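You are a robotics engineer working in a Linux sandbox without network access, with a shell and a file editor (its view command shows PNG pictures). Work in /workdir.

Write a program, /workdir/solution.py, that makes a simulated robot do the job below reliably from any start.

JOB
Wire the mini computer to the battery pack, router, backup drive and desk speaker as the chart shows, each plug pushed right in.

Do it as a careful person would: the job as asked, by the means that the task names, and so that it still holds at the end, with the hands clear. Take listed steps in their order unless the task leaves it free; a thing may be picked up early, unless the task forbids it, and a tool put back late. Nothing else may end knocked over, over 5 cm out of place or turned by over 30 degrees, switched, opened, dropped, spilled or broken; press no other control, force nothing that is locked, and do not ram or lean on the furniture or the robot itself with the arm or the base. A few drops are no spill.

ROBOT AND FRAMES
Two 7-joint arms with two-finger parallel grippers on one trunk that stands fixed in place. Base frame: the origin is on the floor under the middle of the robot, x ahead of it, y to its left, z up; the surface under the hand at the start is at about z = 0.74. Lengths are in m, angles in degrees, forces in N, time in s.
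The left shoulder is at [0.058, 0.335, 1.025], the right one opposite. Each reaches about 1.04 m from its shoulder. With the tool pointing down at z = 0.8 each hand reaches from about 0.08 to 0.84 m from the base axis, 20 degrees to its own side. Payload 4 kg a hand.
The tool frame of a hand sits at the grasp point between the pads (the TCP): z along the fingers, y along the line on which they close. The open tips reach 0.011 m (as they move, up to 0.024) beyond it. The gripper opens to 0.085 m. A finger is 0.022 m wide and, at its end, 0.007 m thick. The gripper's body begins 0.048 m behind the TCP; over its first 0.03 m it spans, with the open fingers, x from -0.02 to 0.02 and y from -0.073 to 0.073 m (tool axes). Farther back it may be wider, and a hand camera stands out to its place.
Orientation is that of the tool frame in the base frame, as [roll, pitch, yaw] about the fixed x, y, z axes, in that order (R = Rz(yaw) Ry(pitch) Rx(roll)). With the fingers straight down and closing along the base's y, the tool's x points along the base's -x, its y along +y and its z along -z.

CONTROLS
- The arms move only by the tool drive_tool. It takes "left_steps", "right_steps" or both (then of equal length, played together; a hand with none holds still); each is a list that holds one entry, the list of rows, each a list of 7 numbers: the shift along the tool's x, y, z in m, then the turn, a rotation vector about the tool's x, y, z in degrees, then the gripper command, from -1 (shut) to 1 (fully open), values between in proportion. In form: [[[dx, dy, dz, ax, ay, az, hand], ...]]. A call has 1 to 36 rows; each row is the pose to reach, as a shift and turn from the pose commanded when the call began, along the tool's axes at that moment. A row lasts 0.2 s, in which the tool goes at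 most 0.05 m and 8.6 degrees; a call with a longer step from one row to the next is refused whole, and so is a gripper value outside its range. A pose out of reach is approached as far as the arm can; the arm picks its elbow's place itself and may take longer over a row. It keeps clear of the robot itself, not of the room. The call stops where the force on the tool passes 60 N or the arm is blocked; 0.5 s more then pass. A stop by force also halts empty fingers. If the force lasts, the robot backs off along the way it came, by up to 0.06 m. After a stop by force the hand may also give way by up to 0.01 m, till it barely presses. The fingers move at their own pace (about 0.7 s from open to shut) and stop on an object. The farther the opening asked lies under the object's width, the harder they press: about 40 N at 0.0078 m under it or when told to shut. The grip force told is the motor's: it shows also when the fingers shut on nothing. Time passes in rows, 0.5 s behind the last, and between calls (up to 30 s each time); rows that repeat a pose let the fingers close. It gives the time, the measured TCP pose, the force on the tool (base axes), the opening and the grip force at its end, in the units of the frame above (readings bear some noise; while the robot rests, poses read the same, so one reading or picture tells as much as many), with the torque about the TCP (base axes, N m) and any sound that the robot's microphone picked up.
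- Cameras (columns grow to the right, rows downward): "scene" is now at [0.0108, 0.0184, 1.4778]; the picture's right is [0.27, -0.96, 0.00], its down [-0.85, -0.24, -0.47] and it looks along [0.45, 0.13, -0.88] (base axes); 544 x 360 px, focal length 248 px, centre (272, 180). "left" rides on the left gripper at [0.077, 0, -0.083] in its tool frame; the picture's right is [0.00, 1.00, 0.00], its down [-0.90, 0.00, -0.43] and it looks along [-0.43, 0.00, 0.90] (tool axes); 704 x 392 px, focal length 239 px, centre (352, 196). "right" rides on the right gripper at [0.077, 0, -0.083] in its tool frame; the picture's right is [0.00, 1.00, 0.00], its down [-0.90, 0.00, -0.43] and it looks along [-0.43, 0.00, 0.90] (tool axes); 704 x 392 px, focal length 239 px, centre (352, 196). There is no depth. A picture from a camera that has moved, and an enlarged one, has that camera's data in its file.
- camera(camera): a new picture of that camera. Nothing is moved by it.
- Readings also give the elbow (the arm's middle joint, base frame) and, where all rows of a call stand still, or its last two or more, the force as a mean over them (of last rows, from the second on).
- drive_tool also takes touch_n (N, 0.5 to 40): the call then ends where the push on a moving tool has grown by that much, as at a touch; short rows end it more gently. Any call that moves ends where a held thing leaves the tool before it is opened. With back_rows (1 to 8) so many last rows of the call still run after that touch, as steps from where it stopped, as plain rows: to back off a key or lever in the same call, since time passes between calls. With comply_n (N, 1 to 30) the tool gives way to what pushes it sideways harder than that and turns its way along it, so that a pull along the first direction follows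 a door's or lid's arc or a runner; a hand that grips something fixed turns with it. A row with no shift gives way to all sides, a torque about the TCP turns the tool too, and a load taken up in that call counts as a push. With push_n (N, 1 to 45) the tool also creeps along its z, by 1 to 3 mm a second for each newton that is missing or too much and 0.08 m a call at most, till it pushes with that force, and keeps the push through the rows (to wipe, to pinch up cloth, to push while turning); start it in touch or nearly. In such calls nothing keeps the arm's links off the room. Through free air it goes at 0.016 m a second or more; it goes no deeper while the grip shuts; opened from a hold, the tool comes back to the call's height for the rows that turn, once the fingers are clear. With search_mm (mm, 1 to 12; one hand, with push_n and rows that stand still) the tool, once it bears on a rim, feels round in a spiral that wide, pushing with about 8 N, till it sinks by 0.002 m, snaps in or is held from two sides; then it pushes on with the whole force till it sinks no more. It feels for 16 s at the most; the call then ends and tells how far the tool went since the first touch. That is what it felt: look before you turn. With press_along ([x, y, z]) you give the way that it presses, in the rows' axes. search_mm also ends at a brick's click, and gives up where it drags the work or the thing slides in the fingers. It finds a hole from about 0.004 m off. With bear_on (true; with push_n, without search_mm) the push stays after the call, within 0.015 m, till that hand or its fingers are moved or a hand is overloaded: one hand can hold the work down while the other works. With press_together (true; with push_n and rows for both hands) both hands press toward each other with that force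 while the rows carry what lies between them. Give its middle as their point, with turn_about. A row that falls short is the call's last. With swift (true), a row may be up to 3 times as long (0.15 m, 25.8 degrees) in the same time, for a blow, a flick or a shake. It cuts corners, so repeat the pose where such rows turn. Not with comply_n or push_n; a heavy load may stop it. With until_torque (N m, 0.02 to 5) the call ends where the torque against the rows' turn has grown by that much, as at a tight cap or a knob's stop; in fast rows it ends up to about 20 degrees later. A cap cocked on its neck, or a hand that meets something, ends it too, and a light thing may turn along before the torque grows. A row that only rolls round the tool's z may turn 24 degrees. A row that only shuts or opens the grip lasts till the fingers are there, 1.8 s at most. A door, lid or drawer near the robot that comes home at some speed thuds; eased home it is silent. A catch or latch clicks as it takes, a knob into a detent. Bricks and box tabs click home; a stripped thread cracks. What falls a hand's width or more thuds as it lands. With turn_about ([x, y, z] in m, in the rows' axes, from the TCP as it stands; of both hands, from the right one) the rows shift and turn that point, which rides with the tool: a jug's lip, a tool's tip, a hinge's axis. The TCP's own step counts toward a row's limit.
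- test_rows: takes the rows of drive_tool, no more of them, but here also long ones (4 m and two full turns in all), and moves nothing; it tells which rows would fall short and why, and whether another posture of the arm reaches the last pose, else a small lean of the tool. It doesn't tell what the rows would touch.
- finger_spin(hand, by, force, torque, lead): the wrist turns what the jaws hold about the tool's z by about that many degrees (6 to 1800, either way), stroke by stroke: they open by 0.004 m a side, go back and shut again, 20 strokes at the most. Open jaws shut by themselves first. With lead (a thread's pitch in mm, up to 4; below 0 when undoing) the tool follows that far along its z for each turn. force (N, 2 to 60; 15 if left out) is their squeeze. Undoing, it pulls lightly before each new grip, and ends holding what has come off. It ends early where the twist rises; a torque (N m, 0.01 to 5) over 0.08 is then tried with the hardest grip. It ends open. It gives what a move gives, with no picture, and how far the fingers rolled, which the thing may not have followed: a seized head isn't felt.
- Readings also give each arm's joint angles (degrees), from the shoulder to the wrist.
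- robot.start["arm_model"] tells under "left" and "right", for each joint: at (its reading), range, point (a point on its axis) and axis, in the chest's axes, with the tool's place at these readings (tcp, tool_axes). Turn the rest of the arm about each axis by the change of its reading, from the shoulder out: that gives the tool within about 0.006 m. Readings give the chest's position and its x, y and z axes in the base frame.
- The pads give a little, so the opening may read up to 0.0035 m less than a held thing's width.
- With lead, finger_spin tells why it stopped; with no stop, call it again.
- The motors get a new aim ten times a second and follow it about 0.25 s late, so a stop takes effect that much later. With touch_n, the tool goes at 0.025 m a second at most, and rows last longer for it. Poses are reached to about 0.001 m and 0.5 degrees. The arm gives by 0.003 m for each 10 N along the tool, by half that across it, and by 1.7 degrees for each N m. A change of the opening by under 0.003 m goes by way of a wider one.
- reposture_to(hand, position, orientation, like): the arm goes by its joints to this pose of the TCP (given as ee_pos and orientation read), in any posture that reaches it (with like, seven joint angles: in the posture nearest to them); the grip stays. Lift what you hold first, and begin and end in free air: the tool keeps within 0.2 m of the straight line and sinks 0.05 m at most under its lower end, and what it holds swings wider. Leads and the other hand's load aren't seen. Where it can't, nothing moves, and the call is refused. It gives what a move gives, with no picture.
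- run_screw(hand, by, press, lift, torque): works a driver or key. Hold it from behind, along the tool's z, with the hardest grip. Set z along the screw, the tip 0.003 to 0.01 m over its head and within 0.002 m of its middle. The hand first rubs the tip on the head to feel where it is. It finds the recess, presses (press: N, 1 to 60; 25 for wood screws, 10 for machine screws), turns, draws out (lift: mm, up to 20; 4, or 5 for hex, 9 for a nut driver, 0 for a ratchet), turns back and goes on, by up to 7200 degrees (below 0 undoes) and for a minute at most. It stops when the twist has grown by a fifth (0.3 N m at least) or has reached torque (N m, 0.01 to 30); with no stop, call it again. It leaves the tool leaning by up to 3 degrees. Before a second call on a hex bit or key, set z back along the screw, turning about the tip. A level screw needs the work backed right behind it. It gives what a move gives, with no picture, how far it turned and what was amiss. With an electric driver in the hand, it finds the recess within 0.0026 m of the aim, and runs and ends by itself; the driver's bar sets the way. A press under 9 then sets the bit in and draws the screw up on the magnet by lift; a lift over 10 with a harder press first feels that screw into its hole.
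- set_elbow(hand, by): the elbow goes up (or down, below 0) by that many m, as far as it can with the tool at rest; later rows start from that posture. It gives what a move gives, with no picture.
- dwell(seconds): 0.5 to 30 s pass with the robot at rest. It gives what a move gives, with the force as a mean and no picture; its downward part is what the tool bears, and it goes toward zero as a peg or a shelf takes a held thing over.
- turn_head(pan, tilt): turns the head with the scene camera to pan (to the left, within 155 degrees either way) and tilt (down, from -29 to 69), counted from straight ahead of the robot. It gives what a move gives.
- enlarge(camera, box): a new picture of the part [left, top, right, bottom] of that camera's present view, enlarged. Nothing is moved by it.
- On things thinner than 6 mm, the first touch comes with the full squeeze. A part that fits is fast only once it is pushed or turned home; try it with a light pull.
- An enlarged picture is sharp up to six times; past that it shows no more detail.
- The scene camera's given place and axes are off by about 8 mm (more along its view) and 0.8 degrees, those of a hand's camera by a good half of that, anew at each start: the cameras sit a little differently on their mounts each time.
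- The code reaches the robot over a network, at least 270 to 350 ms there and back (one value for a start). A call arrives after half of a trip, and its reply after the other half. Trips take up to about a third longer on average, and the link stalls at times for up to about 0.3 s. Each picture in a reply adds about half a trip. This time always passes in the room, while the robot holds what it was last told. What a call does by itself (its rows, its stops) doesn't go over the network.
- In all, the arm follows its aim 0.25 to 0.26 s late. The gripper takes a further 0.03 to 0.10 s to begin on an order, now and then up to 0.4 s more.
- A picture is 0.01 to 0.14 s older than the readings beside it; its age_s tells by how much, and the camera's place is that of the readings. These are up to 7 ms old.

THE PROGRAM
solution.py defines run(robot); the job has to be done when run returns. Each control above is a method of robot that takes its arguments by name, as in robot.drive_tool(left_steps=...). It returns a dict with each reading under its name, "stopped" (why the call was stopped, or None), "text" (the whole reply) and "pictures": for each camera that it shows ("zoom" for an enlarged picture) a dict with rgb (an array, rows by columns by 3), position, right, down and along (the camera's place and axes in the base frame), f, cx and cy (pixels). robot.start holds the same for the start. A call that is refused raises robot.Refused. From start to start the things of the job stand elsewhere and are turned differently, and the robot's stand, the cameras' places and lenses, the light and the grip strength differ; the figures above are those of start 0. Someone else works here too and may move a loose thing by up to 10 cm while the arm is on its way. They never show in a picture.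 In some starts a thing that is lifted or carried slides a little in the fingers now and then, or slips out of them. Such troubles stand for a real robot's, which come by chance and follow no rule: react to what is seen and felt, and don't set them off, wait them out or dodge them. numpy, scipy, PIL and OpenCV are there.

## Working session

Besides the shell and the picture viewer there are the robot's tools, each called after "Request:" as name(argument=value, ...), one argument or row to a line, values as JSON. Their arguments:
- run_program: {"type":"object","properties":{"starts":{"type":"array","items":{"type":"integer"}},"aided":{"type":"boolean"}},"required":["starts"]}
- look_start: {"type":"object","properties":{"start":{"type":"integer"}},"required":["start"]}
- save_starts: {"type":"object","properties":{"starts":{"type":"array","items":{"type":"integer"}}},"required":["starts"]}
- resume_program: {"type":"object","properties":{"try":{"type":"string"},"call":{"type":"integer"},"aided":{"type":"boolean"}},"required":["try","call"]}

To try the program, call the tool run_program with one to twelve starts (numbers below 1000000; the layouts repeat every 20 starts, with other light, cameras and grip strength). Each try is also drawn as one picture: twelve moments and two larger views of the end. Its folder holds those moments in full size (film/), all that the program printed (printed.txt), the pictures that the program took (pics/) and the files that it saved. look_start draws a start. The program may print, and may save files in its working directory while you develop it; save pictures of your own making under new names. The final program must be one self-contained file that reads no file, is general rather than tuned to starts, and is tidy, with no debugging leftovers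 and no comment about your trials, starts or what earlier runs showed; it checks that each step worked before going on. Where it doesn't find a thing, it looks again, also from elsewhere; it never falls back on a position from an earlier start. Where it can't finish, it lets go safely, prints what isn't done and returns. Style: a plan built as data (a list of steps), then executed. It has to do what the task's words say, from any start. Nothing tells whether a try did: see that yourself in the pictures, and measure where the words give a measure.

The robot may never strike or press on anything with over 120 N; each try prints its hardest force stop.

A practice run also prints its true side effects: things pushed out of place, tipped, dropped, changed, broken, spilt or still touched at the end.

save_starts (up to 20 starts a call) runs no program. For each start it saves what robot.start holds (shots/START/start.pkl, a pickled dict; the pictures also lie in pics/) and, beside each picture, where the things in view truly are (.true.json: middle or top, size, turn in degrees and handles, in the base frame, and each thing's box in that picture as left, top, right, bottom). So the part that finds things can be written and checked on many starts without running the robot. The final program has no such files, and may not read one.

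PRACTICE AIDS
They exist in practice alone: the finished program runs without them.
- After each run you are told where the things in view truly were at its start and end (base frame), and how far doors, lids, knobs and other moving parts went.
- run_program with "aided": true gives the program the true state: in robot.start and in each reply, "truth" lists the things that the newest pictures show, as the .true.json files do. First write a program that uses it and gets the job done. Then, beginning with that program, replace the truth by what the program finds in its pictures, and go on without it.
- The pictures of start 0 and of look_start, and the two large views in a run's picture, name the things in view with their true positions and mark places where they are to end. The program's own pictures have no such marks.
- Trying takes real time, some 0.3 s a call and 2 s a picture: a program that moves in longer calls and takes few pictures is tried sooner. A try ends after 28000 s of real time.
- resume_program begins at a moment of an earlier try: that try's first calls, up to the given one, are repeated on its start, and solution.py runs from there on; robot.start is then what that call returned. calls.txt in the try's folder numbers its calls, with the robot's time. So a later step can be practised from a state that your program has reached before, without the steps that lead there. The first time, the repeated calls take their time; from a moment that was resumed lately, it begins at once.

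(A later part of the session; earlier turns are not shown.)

```bash
cd /workdir && cat build.sh && wc -l src/*.py core.py && cat core.py | sed -n 1,520p
```

```text
#!/bin/bash
cd /workdir; cat src/a_head.py src/b_devices.py src/c_plugs.py src/d_arm.py src/e_job.py > core.py; cat core.py src/z_dev.py > solution.py; python3 -c "import solution"
   246 src/a_head.py
   175 src/b_devices.py
   261 src/c_plugs.py
   181 src/d_arm.py
   462 src/e_job.py
    99 src/z_dev.py
  1325 core.py
  2749 total
"""Wire the mini computer to the battery pack, router, backup drive and desk speaker.

The hand cameras find the devices by their printed fronts and calibrate themselves on the
computer's row of sockets. Each plug is then found by colour and shape, gripped from above,
lined up with its socket, pushed in until it snaps, and checked in a picture.
Lengths are in m (those of prints and plugs are written in mm), angles in degrees, forces in N.
"""
from contextlib import suppress
from dataclasses import dataclass, replace
from functools import cached_property, lru_cache
from itertools import product

import cv2
import numpy as np
from scipy import ndimage
from scipy.optimize import least_squares, minimize
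from scipy.spatial.transform import Rotation

MM = 0.001
UP = np.array([0.0, 0.0, 1.0])
DESK_Z = 0.74
SOCKET_HEIGHT = 0.040
DEVICE_DEPTH = 0.12
COMPUTER = "mini computer"

# The wiring chart: each lead with the two sockets that it joins.
CHART = {
    "power": (("battery pack", "OUT"), (COMPUTER, "POWER")),
    "network": (("router", "LAN"), (COMPUTER, "NET")),
    "data": (("backup drive", "USB"), (COMPUTER, "USB")),
    "audio": (("desk speaker", "AUX"), (COMPUTER, "AUDIO")),
}


@dataclass(frozen=True)
class PlugShape:
    """A plug's measures in mm, and its log colour (red/green, blue/green) against the desk's."""
    width: float
    height: float
    body: float
    tip: float
    hole: tuple
    round: bool
    colour: tuple
    sleeve: float = 10.0


PLUGS = {
    "power": PlugShape(12, 12, 28, 10, (6.3, 6.3), True, (-0.25, 0.25)),
    "network": PlugShape(15, 13, 27, 14, (12.7, 8.7), False, (-0.67, 0.63)),
    "data": PlugShape(17, 10, 27, 10, (13.0, 5.4), False, (0.10, 0.26)),
    "audio": PlugShape(11, 11, 29, 13, (4.3, 4.3), True, (-0.54, -0.08)),
}


@dataclass(frozen=True)
class Front:
    """A device's front in mm, u to the right of its middle and z over the desk; greys 0 to 1."""
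    width: float
    height: float
    grey: float
    ink: float
    sockets: dict       # label: (u, lead, width of the label)
    brand: tuple        # text, width
    bars: tuple = ()    # u from, u to, z from, z to, grey
    discs: tuple = ()   # z, radius, grey


FRONTS = {
    COMPUTER: Front(220, 78, 0.62, 0.15,
                    {"POWER": (-80, "power", 32.6), "NET": (-40, "network", 20.6), "USB": (0, "data", 21),
                     "AUDIO": (40, "audio", 32.4), "MIC": (80, "audio", 18.4)}, ("Basulma", 36)),
    "battery pack": Front(100, 115, 0.33, 0.65, {"CHARGE": (-25, "power", 32.8), "OUT": (25, "power", 21.6)},
                          ("Voltwren", 35),
                          bars=((-35, 35, 79, 102.5, 0.1),
                                *((u, u + 11.3, 84.5, 97, 0.5) for u in (-29, -13.4, 2.1, 17.7)))),
    "router": Front(110, 130, 0.7, 0.15, {"WAN": (-26, "network", 24), "LAN": (26, "network", 21.4)},
                    ("Ionbury", 24), bars=tuple((-38.5, 38.5, z - 1, z + 1, 0.38) for z in range(80, 117, 6))),
    "backup drive": Front(65, 140, 0.17, 0.65, {"USB": (0, "data", 21.4)}, ("Skerrytek", 31),
                          bars=tuple((-22.6, 22.6, z - 1, z + 1, 0.09) for z in range(80, 129, 6))),
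    "desk speaker": Front(100, 150, 0.6, 0.17, {"AUX": (0, "audio", 21.4)}, ("Sennoway", 34),
                          discs=((106.3, 35.2, 0.2), (106.3, 29, 0.29), (106.3, 10, 0.55))),
}


# ---------------------------------------------------------------- geometry

def ahead(yaw):
    """The level unit vector with this heading."""
    return np.array([np.cos(np.radians(yaw)), np.sin(np.radians(yaw)), 0.0])


def turn(axes, *angles):
    return Rotation.from_euler(axes, angles if len(angles) > 1 else angles[0], degrees=True).as_matrix()


def wrap(angle):
    return (angle + 180.0) % 360.0 - 180.0


def tool_axes(yaw, lean):
    """Fingers down and leaning toward the heading yaw, with the camera behind them."""
    return turn("yz", -lean, yaw) @ np.diag([-1.0, 1.0, -1.0])


@dataclass(frozen=True)
class Device:
    """A device's place: the middle of its front's foot, and the heading into its sockets."""
    name: str
    x: float
    y: float
    yaw: float

    def point(self, u, z=SOCKET_HEIGHT):
        """Points of the front, u to the right and z up."""
        return (np.array([self.x, self.y, DESK_Z]) + np.multiply.outer(u, ahead(self.yaw - 90))
                + np.multiply.outer(z, UP))

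    def socket(self, label):
        return self.point(FRONTS[self.name].sockets[label][0] * MM)

    @property
    def corners(self):
        front = FRONTS[self.name]
        face = self.point(np.array([-0.5, 0.5, -0.5, 0.5]) * front.width * MM, np.array([0, 0, 1, 1]) * front.height * MM)
        return np.vstack([face, face + DEVICE_DEPTH * ahead(self.yaw)])

    def moved(self, right=0.0, back=0.0, turned=0.0):
        x, y, _ = self.point(right) + back * ahead(self.yaw)
        return Device(self.name, x, y, self.yaw + turned)

    def distance(self, points):
        """How far the points lie outside the device's box."""
        front = FRONTS[self.name]
        half = np.array([DEVICE_DEPTH, front.width * MM, front.height * MM]) / 2
        middle = self.point(0.0, half[2]) + half[0] * ahead(self.yaw)
        beyond = np.abs((points - middle) @ turn("z", self.yaw)) - half
        return np.linalg.norm(np.maximum(beyond, 0), axis=-1) + np.minimum(beyond.max(-1), 0)


class View:
    """A picture and its camera, corrected by the mount's error (shift and turn in camera axes)."""

    def __init__(self, picture, mount, fingers=()):
        self.picture, self.fingers = picture, fingers
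        u, _, vt = np.linalg.svd(np.array([picture["right"], picture["down"], picture["along"]]).T)
        self.axes = u @ vt @ Rotation.from_rotvec(mount[3:]).as_matrix()
        self.position = picture["position"] + u @ vt @ mount[:3]
        self.lens = np.array([[picture["f"], 0, picture["cx"] - 0.5],
                              [0, picture["f"], picture["cy"] - 0.5], [0, 0, 1]])
        self.rgb = picture["rgb"]

    @cached_property
    def grey(self):
        return self.rgb.astype(np.float32).mean(2)

    @cached_property
    def colours(self):
        """For each pixel the logs of red/green, of blue/green and of the brightness."""
        red, green, blue = np.log(cv2.GaussianBlur(self.rgb.astype(np.float32), (0, 0), 0.6) + 3).transpose(2, 0, 1)
        return np.dstack([red - green, blue - green, (red + green + blue) / 3])

    def covered(self, solids, margin=0.0):
        """The mask of the pixels that convex solids, each given by its corners, cover."""
        mask = np.zeros(self.rgb.shape[:2], np.uint8)
        for corners in solids:
            hull = cv2.convexHull(np.clip(self.project(corners), -2e4, 2e4).round().astype(np.int32))
            cv2.fillConvexPoly(mask, hull, 1)
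            thickness = 2 * margin / max(self.pixel_size(corners.mean(0)), 2e-5)
            cv2.polylines(mask, [hull], True, 1, int(thickness) + 1)
        return mask > 0

    def project(self, points):
        rays = (points - self.position) @ self.axes @ self.lens.T
        return rays[..., :2] / np.maximum(rays[..., 2:], 1e-3)

    def on_level(self, pixel, z):
        """Where the ray of a pixel meets the level z."""
        ray = self.axes @ np.linalg.solve(self.lens, [*pixel, 1.0])
        return self.position + ray * (z - self.position[2]) / ray[2]

    def pixel_size(self, point):
        return (point - self.position) @ self.axes[:, 2] / self.lens[0, 0]

    def shows(self, points, margin=2):
        pixels = self.project(points)
        return ((pixels > margin) & (pixels < np.array(self.rgb.shape[1::-1]) - 1 - margin)).all(-1)

    def flatten(self, image, corner, column, row, shape, outside=None):
        """Resample the image on a plane in the room, given by its first pixel and its two steps."""
        mapping = self.lens @ self.axes.T @ np.array([column, row, corner - self.position]).T
        border = {"borderMode": cv2.BORDER_REPLICATE} if outside is None else {"borderValue": outside}
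        return cv2.warpPerspective(image, mapping, (int(shape[1]), int(shape[0])),
                                   flags=cv2.INTER_LINEAR | cv2.WARP_INVERSE_MAP, **border)


@dataclass(frozen=True, eq=False)
class Plug:
    """A plug's place: the middle of its body's front end, and its axes (x toward the tip, z up)."""
    lead: str
    nose: np.ndarray
    axes: np.ndarray

    @property
    def shape(self):
        return PLUGS[self.lead]

    @property
    def yaw(self):
        return float(np.degrees(np.arctan2(self.axes[1, 0], self.axes[0, 0])))

    @property
    def pitch(self):
        return float(np.degrees(np.arcsin(self.axes[2, 0])))

    @property
    def middle(self):
        return self.along(-self.shape.body / 2)

    @property
    def tip(self):
        return self.along(self.shape.tip)

    def along(self, millimetres):
        return self.nose + np.multiply.outer(millimetres, MM * self.axes[:, 0])

    def placed(self, points):
        return self.nose + points @ self.axes.T

    def carried(self, position, axes):
        """This plug, given in a frame, as seen from outside that frame."""
        return Plug(self.lead, position + axes @ self.nose, axes @ self.axes)

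    def seen_from(self, position, axes):
        return Plug(self.lead, axes.T @ (self.nose - position), axes.T @ self.axes)


def lying_plug(lead, middle, yaw):
    shape = PLUGS[lead]
    middle = np.array([middle[0], middle[1], DESK_Z + shape.height * MM / 2])
    return Plug(lead, middle + shape.body * MM / 2 * ahead(yaw), turn("z", yaw))


def seated_plug(device, label):
    return Plug(FRONTS[device.name].sockets[label][1], device.socket(label), turn("z", device.yaw))


# ---------------------------------------------------------------- seeing the devices

DRAWN_PER_MM = 10
WHOLE_FRONT = (8, 150)      # heights in mm of the part of a front that is matched
ABOVE_PLUGS = (50, 95)


def draw_text(canvas, columns, rows, text, ink):
    sheet = np.zeros((160, 110 * len(text)), np.uint8)
    cv2.putText(sheet, text, (20, 110), cv2.FONT_HERSHEY_SIMPLEX, 3, 255, 11 if text.isupper() else 7)
    x, y, w, h = cv2.boundingRect(sheet[:116])
    patch = canvas[rows, columns]
    cover = cv2.resize(sheet[y:y + h, x:x + w], patch.shape[::-1], interpolation=cv2.INTER_AREA) / 255
    patch += (ink - patch) * cover


@lru_cache
def drawn_front(name):
    """A grey drawing of what is printed on a device's front."""
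    front = FRONTS[name]
    canvas = np.full((round(front.height * DRAWN_PER_MM), round(front.width * DRAWN_PER_MM)), front.grey, np.float32)
    us = (np.arange(canvas.shape[1]) + 0.5) / DRAWN_PER_MM - front.width / 2
    zs = front.height - (np.arange(canvas.shape[0]) + 0.5) / DRAWN_PER_MM

    def span(values, middle, size):
        inside = np.flatnonzero(np.abs(values - middle) < size / 2)
        return slice(inside[0], inside[-1] + 1)

    def disc(u, z, radius, grey):
        canvas[np.hypot(us - u, (zs - z)[:, None]) < radius] = grey

    for u0, u1, z0, z1, grey in front.bars:
        canvas[span(zs, (z0 + z1) / 2, z1 - z0), span(us, (u0 + u1) / 2, u1 - u0)] = grey
    for z, radius, grey in front.discs:
        disc(0, z, radius, grey)
    text, width = front.brand
    draw_text(canvas, span(us, 0, width), span(zs, 13.7, 6), text, (2 * front.ink + front.grey) / 3)
    for label, (u, lead, width) in front.sockets.items():
        draw_text(canvas, span(us, u, width), span(zs, 60, min(7.5, 1.1 * width / len(label))), label, front.ink)
        wide, high = PLUGS[lead].hole
        for rim, grey in ((1.6, 0.48), (0.0, 0.07)):
            if PLUGS[lead].round:
                disc(u, SOCKET_HEIGHT / MM, (wide + rim) / 2, grey)
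            else:
                canvas[span(zs, SOCKET_HEIGHT / MM, high + rim), span(us, u, wide + rim)] = grey
    return canvas


def contrast(grey, blur, surround):
    """Local contrast, free of the light's level and of soft shadows."""
    mean = cv2.GaussianBlur(grey, (0, 0), surround)
    return np.tanh(2.5 * (cv2.GaussianBlur(grey, (0, 0), blur) - mean) / (mean + 8))


class Pattern:
    """A part of a drawn front (u from, u to, z from, z to, in mm) to be matched at one scale."""

    def __init__(self, name, step, part, surround=4.0):
        front = FRONTS[name]
        left, right, low, high = part
        self.step, self.left, self.high, self.surround = step, left + step / 2, high - step / 2, surround
        self.shape = round((high - low) / step), round((right - left) / step)
        self.margin = int(2 * surround)
        scale = step * DRAWN_PER_MM
        x0 = (self.left + front.width / 2) * DRAWN_PER_MM - 0.5 - self.margin * scale
        y0 = (front.height - self.high) * DRAWN_PER_MM - 0.5 - self.margin * scale
        drawing = cv2.warpAffine(cv2.GaussianBlur(255 * drawn_front(name), (0, 0), scale / 2),
                                 np.array([[scale, 0, x0], [0, scale, y0]]),
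                                 (self.shape[1] + 2 * self.margin, self.shape[0] + 2 * self.margin),
                                 flags=cv2.INTER_LINEAR | cv2.WARP_INVERSE_MAP, borderMode=cv2.BORDER_REPLICATE)
        self.image = self.inner(contrast(drawing, 0.8, surround))

    def inner(self, image):
        return image[self.margin:-self.margin, self.margin:-self.margin]

    def scores(self, view, device, sideways=0, upward=0):
        """The match for each shift in the front's plane, up to so many steps either way."""
        more_u, more_z = self.margin + sideways, self.margin + upward
        corner = device.point((self.left - more_u * self.step) * MM, (self.high + more_z * self.step) * MM)
        flat = view.flatten(view.grey, corner, self.step * MM * ahead(device.yaw - 90), -self.step * MM * UP,
                            (self.shape[0] + 2 * more_z, self.shape[1] + 2 * more_u))
        seen = self.inner(contrast(flat, 0.7, self.surround))
        products = cv2.matchTemplate(seen, self.image, cv2.TM_CCORR)
        power = cv2.matchTemplate(seen ** 2, np.ones_like(self.image), cv2.TM_CCORR)
        own = float((self.image ** 2).sum())
        return products / np.sqrt(own * (power + 0.05 * own))


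@lru_cache
def front_pattern(name, step, band):
    front = FRONTS[name]
    return Pattern(name, step, (6 - front.width / 2, front.width / 2 - 6, band[0], min(band[1], front.height - 7)))


def search_device(view, guess, sideways, depth, turns, step=2.0, band=WHOLE_FRONT):
    """The best match of a front within these distances and turns of a guess, and its score."""
    pattern = front_pattern(guess.name, step, band)
    reach = int(sideways / MM / step)
    best = (-1.0, guess)
    for turned in turns:
        for back in np.arange(-depth, depth + MM, 1.5 * step * MM):
            trial = guess.moved(turned=turned).moved(back=back)
            scores = pattern.scores(view, trial, reach)[0]
            if scores.max() > best[0]:
                best = (float(scores.max()), trial.moved(right=(scores.argmax() - reach) * step * MM))
    return best


def spot_devices(views, depth):
    """The devices that these pictures show: the computer, and the others within this depth of its front."""
    def best(guess, *search):
        return max((search_device(view, guess, *search) for view in views), key=lambda found: found[0])

    found = [best(Device(COMPUTER, 0.6, 0.0, 0.0), 0.3, 0.1 + depth, range(-9, 10, 3))]
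    computer = found[0][1]
    found += [best(replace(computer, name=name, yaw=0.0), 0.55, depth, range(-25, 26, 5))
              for name in FRONTS if name != COMPUTER]
    return {device.name: device for score, device in found if score > 0.55}


def refine_device(view, device, step, band=WHOLE_FRONT):
    """Move and turn a device that is nearly right until its front matches best."""
    pattern = front_pattern(device.name, step, band)

    def placed(change):
        return device.moved(change[0] * MM, change[1] * MM, change[2])

    best = minimize(lambda change: -pattern.scores(view, placed(change))[0, 0], np.zeros(3), method="Nelder-Mead",
                    options={"initial_simplex": np.vstack([np.zeros(3), np.diag([step, step, 2 * step])]),
                             "xatol": 0.03, "fatol": 1e-4})
    return -best.fun, placed(best.x)


@lru_cache
def socket_pattern(name, label):
    u, lead, _ = FRONTS[name].sockets[label]
    wide, high = np.array(PLUGS[lead].hole) / 2 + 1.8
    z = SOCKET_HEIGHT / MM
    return Pattern(name, 0.2, (u - wide, u + wide, z - high, z + high), surround=6.0)


def find_socket(view, device, label, within=0.004):
    """The pixel of a socket's middle, or None where it doesn't show near its expected place."""
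    pattern = socket_pattern(device.name, label)
    reach = int(within / MM / pattern.step)
    scores = pattern.scores(view, device, reach, reach)
    row, column = np.unravel_index(scores.argmax(), scores.shape)
    if scores[row, column] < 0.6 or not (0 < row < 2 * reach and 0 < column < 2 * reach):
        return None

    def peak(before, at, after):
        return (before - after) / (2 * (before - 2 * at + after))

    right = column - reach + peak(*scores[row, column - 1:column + 2])
    down = row - reach + peak(*scores[row - 1:row + 2, column])
    place = device.socket(label) + pattern.step * MM * (right * ahead(device.yaw - 90) - down * UP)
    return view.project(place) if view.shows(place, 10) else None


def solve_mount(sightings, computer):
    """The camera's mount error and the computer's place, from sightings (picture, label, pixel)."""
    def placed(x):
        return replace(computer, x=x[6], y=x[7], yaw=x[8])

    def misses(x):
        device, views = placed(x), {}
        pixels = [views.setdefault(id(picture), View(picture, x[:6])).project(device.socket(label)) - pixel
                  for picture, label, pixel in sightings]
        return np.concatenate([*pixels, x[:3] / 0.05, x[3:6] / 0.05])

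    fit = least_squares(misses, [0] * 6 + [computer.x, computer.y, computer.yaw], loss="soft_l1", f_scale=0.3,
                        x_scale=[MM] * 8 + [0.1])
    return fit.x[:6], placed(fit.x), float(np.median(np.abs(fit.fun[:-6])))


# ---------------------------------------------------------------- seeing the plugs

CABLE_WIDTH = 0.0045
HOLD_BACK = 16.0    # mm from the front of a plug's body to the middle of the fingers


@lru_cache
def plug_solids(lead):
    """The corners of a plug's body, of its sleeve and of the first bit of its cable, in its own frame."""
    shape = PLUGS[lead]
    angles = np.radians(np.arange(7.5, 360, 15))
    circle = np.stack([np.cos(angles), np.sin(angles)], 1)

    def ring(x, radius, straight=(0.0, 0.0)):
        return np.column_stack([np.full(len(circle), x), radius * circle + np.sign(circle) * straight]) * MM

    corner = shape.width / 2 if shape.round else 1.5
    straight = (shape.width / 2 - corner, shape.height / 2 - corner)
    rear, end = -shape.body, -shape.body - shape.sleeve
    body = [ring(x, corner - inset, straight) for x, inset in ((0, 0.8), (-0.8, 0), (rear + 1, 0), (rear, 1))]
    return (np.vstack(body), np.vstack([ring(rear, 3.9), ring(end, 2.7)]),
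            np.vstack([ring(end + 1, 2.8), ring(end - 10, 4.0)]))


def likeness(colours, lead, desk):
    """How much each colour is that of this lead rather than the desk's or another lead's, 0 to 1."""
    colours = colours - desk
    own = np.array(PLUGS[lead].colour)
    result = np.ones(colours.shape[:-1])
    for other in [(0.0, 0.0)] + [shape.colour for name, shape in PLUGS.items() if name != lead]:
        way = own - other
        share = (colours[..., :2] - other) @ way / (way @ way)
        result = np.minimum(result, 2 * share - 0.5)
    if lead == "power":
        result = np.minimum(result, (0.05 - colours[..., 2]) / 0.25)
    return np.clip(result, 0, 1).astype(np.float32)


def edge_image(view, lead, desk, shaded):
    """An image that falls by about 1 across the outline of a lead's plug, also in front of a dark device."""
    image, brightness = likeness(view.colours, lead, desk), view.colours[..., 2] - desk[2]
    if lead == "power":
        return image - brightness / 0.3
    if lead == "data" and not shaded:   # pink that is darker than the desk is then a mirror image
        return np.clip((brightness + 0.2) / 0.45, 0, image)
    return image


def outline(view, plug):
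    """Points on the outline of a plug's coloured parts, in its own frame, and their outward normals."""
    solids = plug_solids(plug.lead)
    pixels = [view.project(plug.placed(corners)).astype(np.float32) for corners in solids]
    orders = [cv2.convexHull(p, returnPoints=False)[:, 0] for p in pixels]
    spacing = 0.8 * MM / view.pixel_size(plug.middle)
    points, normals = [], []
    for k in (0, 1):
        loop = np.append(orders[k], orders[k][0])
        edges = np.diff(pixels[k][loop], axis=0)
        run = np.append(0, np.cumsum(np.linalg.norm(edges, axis=1)))
        for at in np.arange(spacing / 2, run[-1], spacing):
            i = np.searchsorted(run, at) - 1
            share = (at - run[i]) / (run[i + 1] - run[i])
            pixel = tuple(map(float, pixels[k][loop[i]] + share * edges[i]))
            if all(cv2.pointPolygonTest(pixels[j][orders[j]], pixel, True) < -spacing for j in range(3) if j != k):
                normal = np.array([edges[i, 1], -edges[i, 0]]) / (run[i + 1] - run[i])
                points.append((1 - share) * solids[k][loop[i]] + share * solids[k][loop[i + 1]])
                normals.append(normal * np.sign(normal @ (pixel - pixels[k].mean(0))))
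    return np.array(points), np.array(normals)


def find_edges(image, pixels, normals, reach, depth):
    """Along each normal, how far off the image falls most (all in pixels), and whether it falls enough."""
    step = min(0.5, depth / 2)
    side = max(2, round(depth / step))
    offsets = step * np.arange(-round(reach / step) - side - 1, round(reach / step) + side + 2)
    at = (pixels[:, None] + offsets[:, None] * normals[:, None]).astype(np.float32)
    profiles = cv2.remap(image, at[..., 0], at[..., 1], cv2.INTER_LINEAR, borderMode=cv2.BORDER_REPLICATE)
    falls = ndimage.correlate1d(profiles, np.sign(np.arange(side, -side - 1, -1)) / side)[:, side:-side]
    places = offsets[side:-side]
    best = 1 + (np.minimum(falls, 1 + 0.05 * falls) - 0.15 * np.abs(places) / reach)[:, 1:-1].argmax(1)
    before, fall, after = (falls[np.arange(len(best)), best + k] for k in (-1, 0, 1))
    return places[best] + step * np.clip((after - before) / np.maximum(2 * (2 * fall - before - after), 1e-6), -1, 1), fall > 0.45


def fit_plug(view, image, plug, slack, reaches=(4.0, 2.0, 1.0)):
    """Fit a plug's outline to an image of its colour; also gives the share of the outline that was found.

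    slack tells how far it is likely to be off along its x, y, z (mm) and about them (degrees).
    A seventh unknown takes up how far the colour spreads beyond the outline.
    """
    size = view.pixel_size(plug.middle) / MM
    slack = np.append(slack, 0.2 + 0.3 * size)
    free = slack > 0

    def changed(x):
        change = np.zeros(7)
        change[free] = x
        axes = plug.axes @ Rotation.from_rotvec(change[3:6], degrees=True).as_matrix()
```

```bash
cd /workdir && sed -n 520,870p core.py
```

```text
        axes = plug.axes @ Rotation.from_rotvec(change[3:6], degrees=True).as_matrix()
        return Plug(plug.lead, plug.middle + plug.axes @ change[:3] * MM + plug.shape.body * MM / 2 * axes[:, 0], axes)

    x, share = np.zeros(free.sum()), 0.0
    for reach in reaches:
        points, normals = outline(view, changed(x))
        pixels = view.project(changed(x).placed(points)) + x[-1] / size * normals
        offsets, found = find_edges(image, pixels, normals, max(reach / size, 2), max(1.0 / size, 1.5))
        if found.sum() < 10:
            return plug, 0.0
        edges = (pixels + offsets[:, None] * normals)[found]

        def misses(trial):
            gaps = (view.project(changed(trial).placed(points[found])) - edges) * normals[found]
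            return np.append(size * gaps.sum(1) + trial[-1], 0.5 * trial / slack[free])

        bounds = [[*np.full(len(x) - 1, sign * np.inf), spread] for sign, spread in ((-1, -0.2), (1, 0.5 + size))]
        fit = least_squares(misses, x, bounds=bounds, loss="soft_l1", f_scale=max(0.15, 0.4 * size))
        x = fit.x
        share = np.sum(np.abs(fit.fun[:found.sum()]) < 0.5 + 0.7 * size) / len(points)
    return changed(x), float(share)


class DeskMap:
    """A picture as seen from straight above, at the height of a lying plug; rows run along y."""

    def __init__(self, view, low, high, step):
        self.view, self.step = view, step
        self.corner = np.array([low[0], low[1], DESK_Z + 5 * MM])
        self.shape = round((high[1] - low[1]) / step), round((high[0] - low[0]) / step)

    def flatten(self, image, outside=0):
        return self.view.flatten(image.astype(np.float32), self.corner, [self.step, 0, 0], [0, self.step, 0],
                                 self.shape, outside)

    def point(self, row, column):
        return self.corner + self.step * np.array([column, row, 0])

    def read(self, flat, points):
        """The values of a flattened image at an array of points."""
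        places = (points - self.corner)[..., 1::-1] / self.step
        return ndimage.map_coordinates(flat, np.moveaxis(places, -1, 0), order=1)


def desk_colour(view, computer):
    """The usual colour of the desk before the devices."""
    patch = DeskMap(view, (computer.x - 0.2, computer.y - 0.35), (computer.x - 0.03, computer.y + 0.35), 3 * MM)
    colours = patch.flatten(view.colours).reshape(-1, 3)
    return np.median(colours[colours[:, 2] > 1], 0)


def plug_kernel(lead, yaw, step):
    """Weights that favour a plug's body and cable with nothing of their colour beside or before them."""
    shape = PLUGS[lead]
    grid = np.arange(-round(42 * MM / step), round(42 * MM / step) + 1) * step / MM
    c, s, _ = ahead(yaw)
    x, y = c * grid + s * grid[:, None], np.abs(c * grid[:, None] - s * grid)
    half, wide = shape.body / 2, shape.width / 2
    zones = (((np.abs(x) < half - 1) & (y < wide - 0.5), 1.0),
             ((x < -half) & (x > -half - 22) & (y < 2.2), 0.4),
             ((np.abs(x) < half) & (y > wide + 5) & (y < wide + 10), -0.5),
             ((x > half + 6) & (x < half + 18) & (y < wide + 3), -0.5),
             ((x < -half - 8) & (x > -half - 24) & (y > 6) & (y < 12), -0.5))
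    return sum(zone * weight / zone.sum() for zone, weight in zones).astype(np.float32) / 1.4


def spot_plugs(view, image, lead, low, high):
    """The plugs of a lead that lie within a rectangle of the desk, each with a score, best first."""
    desk = DeskMap(view, low, high, 1.5 * MM)
    flat = desk.flatten(image)
    yaws = np.arange(-180, 180, 15)
    responses = np.array([cv2.filter2D(flat, -1, plug_kernel(lead, yaw, desk.step), borderType=cv2.BORDER_CONSTANT)
                          for yaw in yaws])
    best = responses.max(0)
    peaks = np.argwhere((best == ndimage.maximum_filter(best, 15)) & (best > 0.4))
    found = []
    for row, column in sorted(peaks, key=lambda peak: -best[tuple(peak)])[:6]:
        guess = lying_plug(lead, desk.point(row, column), yaws[responses[:, row, column].argmax()])
        plug, share = fit_plug(view, image, guess, (5, 5, 0, 0, 0, 15))
        found.append(((share + best[row, column]) / 2, plug))
    return sorted(found, key=lambda entry: -entry[0])


@dataclass(frozen=True, eq=False)
class Hold:
    """A place on a lying lead for the fingers: its point, its heading and the lead's width there."""
    point: np.ndarray
    yaw: float
    width: float

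    @property
    def opening(self):
        return self.width + 0.012

    @property
    def room_needed(self):
        return self.opening / 2 + 0.009


def body_hold(plug):
    return Hold(plug.along(-HOLD_BACK), plug.yaw, plug.shape.width * MM)


class Surroundings:
    """How much room other cables and plugs leave round a lying plug, in a picture from above it."""

    def __init__(self, view, plug, images):
        self.plug = plug
        self.map = DeskMap(view, plug.middle - 0.2, plug.middle + 0.2, MM)
        self.cable = self.trace(cv2.GaussianBlur(self.map.flatten(images[plug.lead]), (0, 0), 1.5))
        taken = self.map.flatten(np.max(list(images.values()), 0), outside=1) > 0.5
        points = self.map.point(0, 0) + MM * np.dstack([*np.indices(self.map.shape)[::-1], np.zeros(self.map.shape)])
        local = (points - plug.nose) @ plug.axes / MM
        own = (np.abs(local[..., 1]) < plug.shape.width / 2 + 3) & (local[..., 0] < plug.shape.tip + 3)
        taken &= ~(own & (local[..., 0] > -plug.shape.body - plug.shape.sleeve - 3))
        for hold in self.cable:
            taken &= np.linalg.norm(points - hold.point, axis=2) > 7 * MM
        self.room = ndimage.distance_transform_edt(~ndimage.binary_opening(taken, np.ones((2, 2)))) * MM
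        self.room = self.room if taken.any() else np.ones(self.map.shape)

    def trace(self, own):
        """Holds along the plug's own cable, from the sleeve on."""
        shape = self.plug.shape
        holds = [Hold(self.plug.along(-shape.body - shape.sleeve), self.plug.yaw, CABLE_WIDTH)]
        while len(holds) < 22:
            yaws = holds[-1].yaw + np.arange(-16, 17, 2)
            rays = holds[-1].point - np.array([np.outer([4, 8, 12], MM * ahead(yaw)) for yaw in yaws])
            seen = self.map.read(own, rays).mean(1) - 0.004 * np.abs(yaws - holds[-1].yaw)
            step = holds[-1].point - 6 * MM * ahead(yaws[seen.argmax()])
            holds.append(Hold(step, yaws[seen.argmax()], CABLE_WIDTH))
        return holds

    def spare(self, hold):
        """How much more room there is round a hold than the fingers need."""
        span = hold.point + np.outer([-9, 0, 6], MM * ahead(hold.yaw))
        return self.map.read(self.room, span).min() - hold.room_needed

    def spare_to_lift(self, plug):
        """The same for a plug that is to be lifted, whose tip must come up freely as well."""
        tip = plug.along(np.array([0, plug.shape.tip]))
        return min(self.spare(body_hold(plug)), self.map.read(self.room, tip).min() - 0.011)

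    def freest_hold(self):
        """The hold nearest to the plug that has room enough, else the one with the most."""
        holds = [body_hold(self.plug), *self.cable[3:14]]
        return max(holds, key=lambda hold: min(self.spare(hold), 2 * MM))

    def better_place(self, hold, suits, toward):
        """Where to slide the plug by a hold: a place that suits, has room and is near, best toward a point."""
        def cost(shift, plug):
            way = self.map.read(self.room, hold.point + np.outer(np.linspace(0, 1, 24), shift))
            crossing = min(way[0], hold.room_needed) - way.min()
            cramped = 0.012 - self.spare_to_lift(plug)
            return (np.linalg.norm(shift) + 0.4 * abs(plug.middle[1] - toward[1])
                    + 10 * max(cramped, 0) + 6 * max(crossing, 0))

        turned = turn("z", np.clip(self.plug.yaw, -30, 30) - self.plug.yaw)
        places = []
        for shift in map(np.array, product(np.arange(-12, 13) / 100, np.arange(-12, 13) / 100, [0.0])):
            plug = self.plug.carried(hold.point + shift - turned @ hold.point, turned)
            if np.linalg.norm(shift) > 0.015:
                places.append((cost(shift, plug) + (not suits(plug)), plug))
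        return min(places, key=lambda place: place[0])[1]

# ---------------------------------------------------------------- the arms

FULL_OPENING = 0.085
FINGER_WIDTH = 0.022
FINGER_THICKNESS = 0.0075
MOST_ROWS = 36
SHOULDER = np.array([0.058, 0.335, 1.025])
WRIST = np.array([0.0, 0.0, -0.31])     # in the tool frame
EASY_POSTURE = [-35.0, 30.0, -80.0, 95.0, 35.0, 80.0, 125.0]    # elbow up and out, no joint near its end


class Trouble(Exception):
    """A step went wrong; its caller may try it again."""


def finger_reach(opening):
    """How far the finger tips lie beyond the TCP."""
    return np.sqrt(0.0571 ** 2 - (opening / 2 - 0.0049) ** 2) - 0.0328


def hand_boxes(opening):
    """Boxes (low corner, high corner) in the tool frame that enclose a hand; the fingers come first."""
    tip, inner = finger_reach(opening), opening / 2
    one_side = [((-0.011, inner, tip - 0.038), (0.011, inner + FINGER_THICKNESS, tip)),
                ((-0.010, inner, tip - 0.038), (0.010, inner + 0.015, tip - 0.007)),
                ((-0.014, inner, tip - 0.060), (0.014, inner + 0.030, tip - 0.032)),
                ((-0.020, inner / 2, tip - 0.075), (0.020, min(inner + 0.055, 0.073), tip - 0.052))]
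    mirrored = [((low[0], -high[1], low[2]), (high[0], -low[1], high[2])) for low, high in one_side]
    return np.array(one_side + mirrored + [((-0.020, -0.070, -0.090), (0.020, 0.070, -0.048)),
                                           ((-0.040, -0.045, -0.140), (0.040, 0.045, -0.080)),
                                           ((-0.047, -0.047, -0.300), (0.085, 0.047, -0.140)),
                                           ((0.040, -0.025, -0.115), (0.100, 0.025, -0.062))])


def box_corners(box):
    return np.array(list(product(*box.T)))


@lru_cache
def hand_points(opening):
    """Points on the surface of a hand, in the tool frame."""
    clouds = []
    for low, high in hand_boxes(opening):
        grid = np.array(list(product(*(np.linspace(a, b, int((b - a) / 0.014) + 2) for a, b in zip(low, high)))))
        clouds.append(grid[(np.isclose(grid, low) | np.isclose(grid, high)).any(1)])
    return np.vstack(clouds)


@dataclass(frozen=True, eq=False)
class Pose:
    position: np.ndarray
    axes: np.ndarray

    def shifted(self, shift):
        return Pose(self.position + shift, self.axes)

    def raised_to(self, z):
        return self.shifted(max(0.0, z - self.position[2]) * UP)

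    def placed(self, points):
        return self.position + points @ self.axes.T

    def row_to(self, other):
        """The shift and turn from this pose to another, along this one's axes."""
        turned = Rotation.from_matrix(self.axes.T @ other.axes).as_rotvec(degrees=True)
        return np.append(self.axes.T @ (other.position - self.position), turned)

    def toward(self, other, share):
        row = share * self.row_to(other)
        return Pose(self.placed(row[:3]), self.axes @ Rotation.from_rotvec(row[3:], degrees=True).as_matrix())


def between(poses, step, degrees):
    """Poses along the straight lines through these, no farther apart than step and degrees."""
    for start, end in zip(poses, poses[1:]):
        row = start.row_to(end)
        count = int(np.ceil(max(np.linalg.norm(row[:3]) / step, np.linalg.norm(row[3:]) / degrees) - 0.01))
        yield from (start.toward(end, (k + 1) / count) for k in range(count))


class Arm:
    """One arm with its gripper and camera. Both arms share the newest readings."""

    def __init__(self, robot, side, readings):
        self.robot, self.side, self.readings = robot, side, readings
        self.sign = 1 if side == "left" else -1
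        self.opening = FULL_OPENING
        self.mount = np.zeros(6)
        self.heard = ""
        self.first_pose, self.first_picture = self.pose, robot.start["pictures"][side]

    @property
    def pose(self):
        return Pose(np.array(self.readings[f"{self.side}_ee_pos"]), turn("xyz", *self.readings[f"{self.side}_orientation"]))

    @property
    def force(self):
        return np.array(self.readings.get(f"{self.side}_mean force", self.readings[f"{self.side}_force"]))

    @property
    def width(self):
        return self.readings[f"{self.side}_gripper_width"]

    def steps(self, rows):
        command = 2 * self.opening / FULL_OPENING - 1
        return {f"{self.side}_steps": [[[*map(float, row), float(command)] for row in rows]]}

    def drive(self, rows, **options):
        """Play rows; gives why they were stopped, if they were."""
        return self.take_in(self.robot.drive_tool(**self.steps(rows), **options))

    def reposture(self, pose):
        """Go by the joints to a pose high above the desk, ending in an easy posture."""
        orientation = Rotation.from_matrix(pose.axes).as_euler("xyz", degrees=True)
        self.take_in(self.robot.reposture_to(hand=self.side, position=pose.position.tolist(),
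                                             orientation=orientation.tolist(), like=EASY_POSTURE))

    def take_in(self, reply):
        self.readings.clear()
        self.readings.update(reply)
        self.heard += " ".join(line for line in reply["text"].splitlines() if line.startswith("heard"))
        return reply["stopped"]

    def unstretched(self, pose):
        """A pose, drawn back toward the robot if it would need the elbow almost straight."""
        shoulder = SHOULDER * [1, self.sign, 1]
        while np.linalg.norm(pose.placed(WRIST) - shoulder) > 0.69 and pose.position[0] > 0.4:
            pose = pose.shifted([-0.005, 0, 0])
        return pose

    def reaches(self, poses):
        rows = [self.pose.row_to(pose) for pose in poses]
        return "every row is in reach" in self.robot.test_rows(**self.steps(rows))["text"]

    def follow(self, poses, step=0.04, degrees=7.5, rest=1):
        """Go through these poses in free air."""
        path = list(between([self.pose, *poses], step, degrees)) or [poses[-1]]
        path += [path[-1]] * rest
        for first in range(0, len(path), MOST_ROWS):
            stopped = self.drive([self.pose.row_to(pose) for pose in path[first:first + MOST_ROWS]])
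            if stopped:
                raise Trouble(f"the {self.side} arm was stopped: {stopped}")
        miss = self.pose.row_to(poses[-1])
        if np.linalg.norm(miss[:3]) > 0.012 or np.linalg.norm(miss[3:]) > 5:
            raise Trouble(f"the {self.side} arm fell short of its aim")

    def settle(self, pose, along=None, within=0.4 * MM, tries=3):
        """Work off the last small error; one along the given direction doesn't count."""
        for _ in range(tries):
            miss = pose.position - self.pose.position
            if along is not None:
                miss -= along * (miss @ along)
            if np.linalg.norm(miss) < within:
                break
            self.drive([self.pose.row_to(pose)] * 2)

    def nudge(self, shift, rows=1, rest=2, **options):
        """Shift the commanded pose, whatever the arm has given under load."""
        row = np.append(self.pose.axes.T @ shift, np.zeros(3))
        return self.drive([row * min(1.0, (k + 1) / rows) for k in range(rows + rest)], **options)

    def grip(self, opening):
        self.opening = opening
        self.drive([np.zeros(6)] * 2)

    def view_of(self, picture):
        fingers = [self.pose.placed(box_corners(box)) for box in hand_boxes(self.width)[:8]]
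        return View(picture, self.mount, fingers)

    def look(self, at=None, zoom=1.0):
        """A new picture, enlarged round a point if one is given."""
        if at is None:
            return self.view_of(self.robot.camera(camera=self.side)["pictures"][self.side])
        first = self.first_pose
        pixel = View(self.first_picture, self.mount).project(first.placed((at - self.pose.position) @ self.pose.axes))
        size = np.array(self.first_picture["rgb"].shape[1::-1])
        corner = np.clip(pixel - size / zoom / 2, 0, size - size / zoom)
        box = [float(value) for value in (*corner, *(corner + size / zoom))]
        return self.view_of(self.robot.enlarge(camera=self.side, box=box)["pictures"]["zoom"])


# ---------------------------------------------------------------- the job

LEAN = 16.0             # the fingers lean toward the tip, so that the hand stays off the device
CARRY_HEIGHT = 0.068    # a carried plug passes over the leads that are already in
LOOK_HEIGHT = 0.175     # a hand that only looks stays above the tallest device
STAND_OFF = 0.020       # from the tip to the socket, for the last look
```

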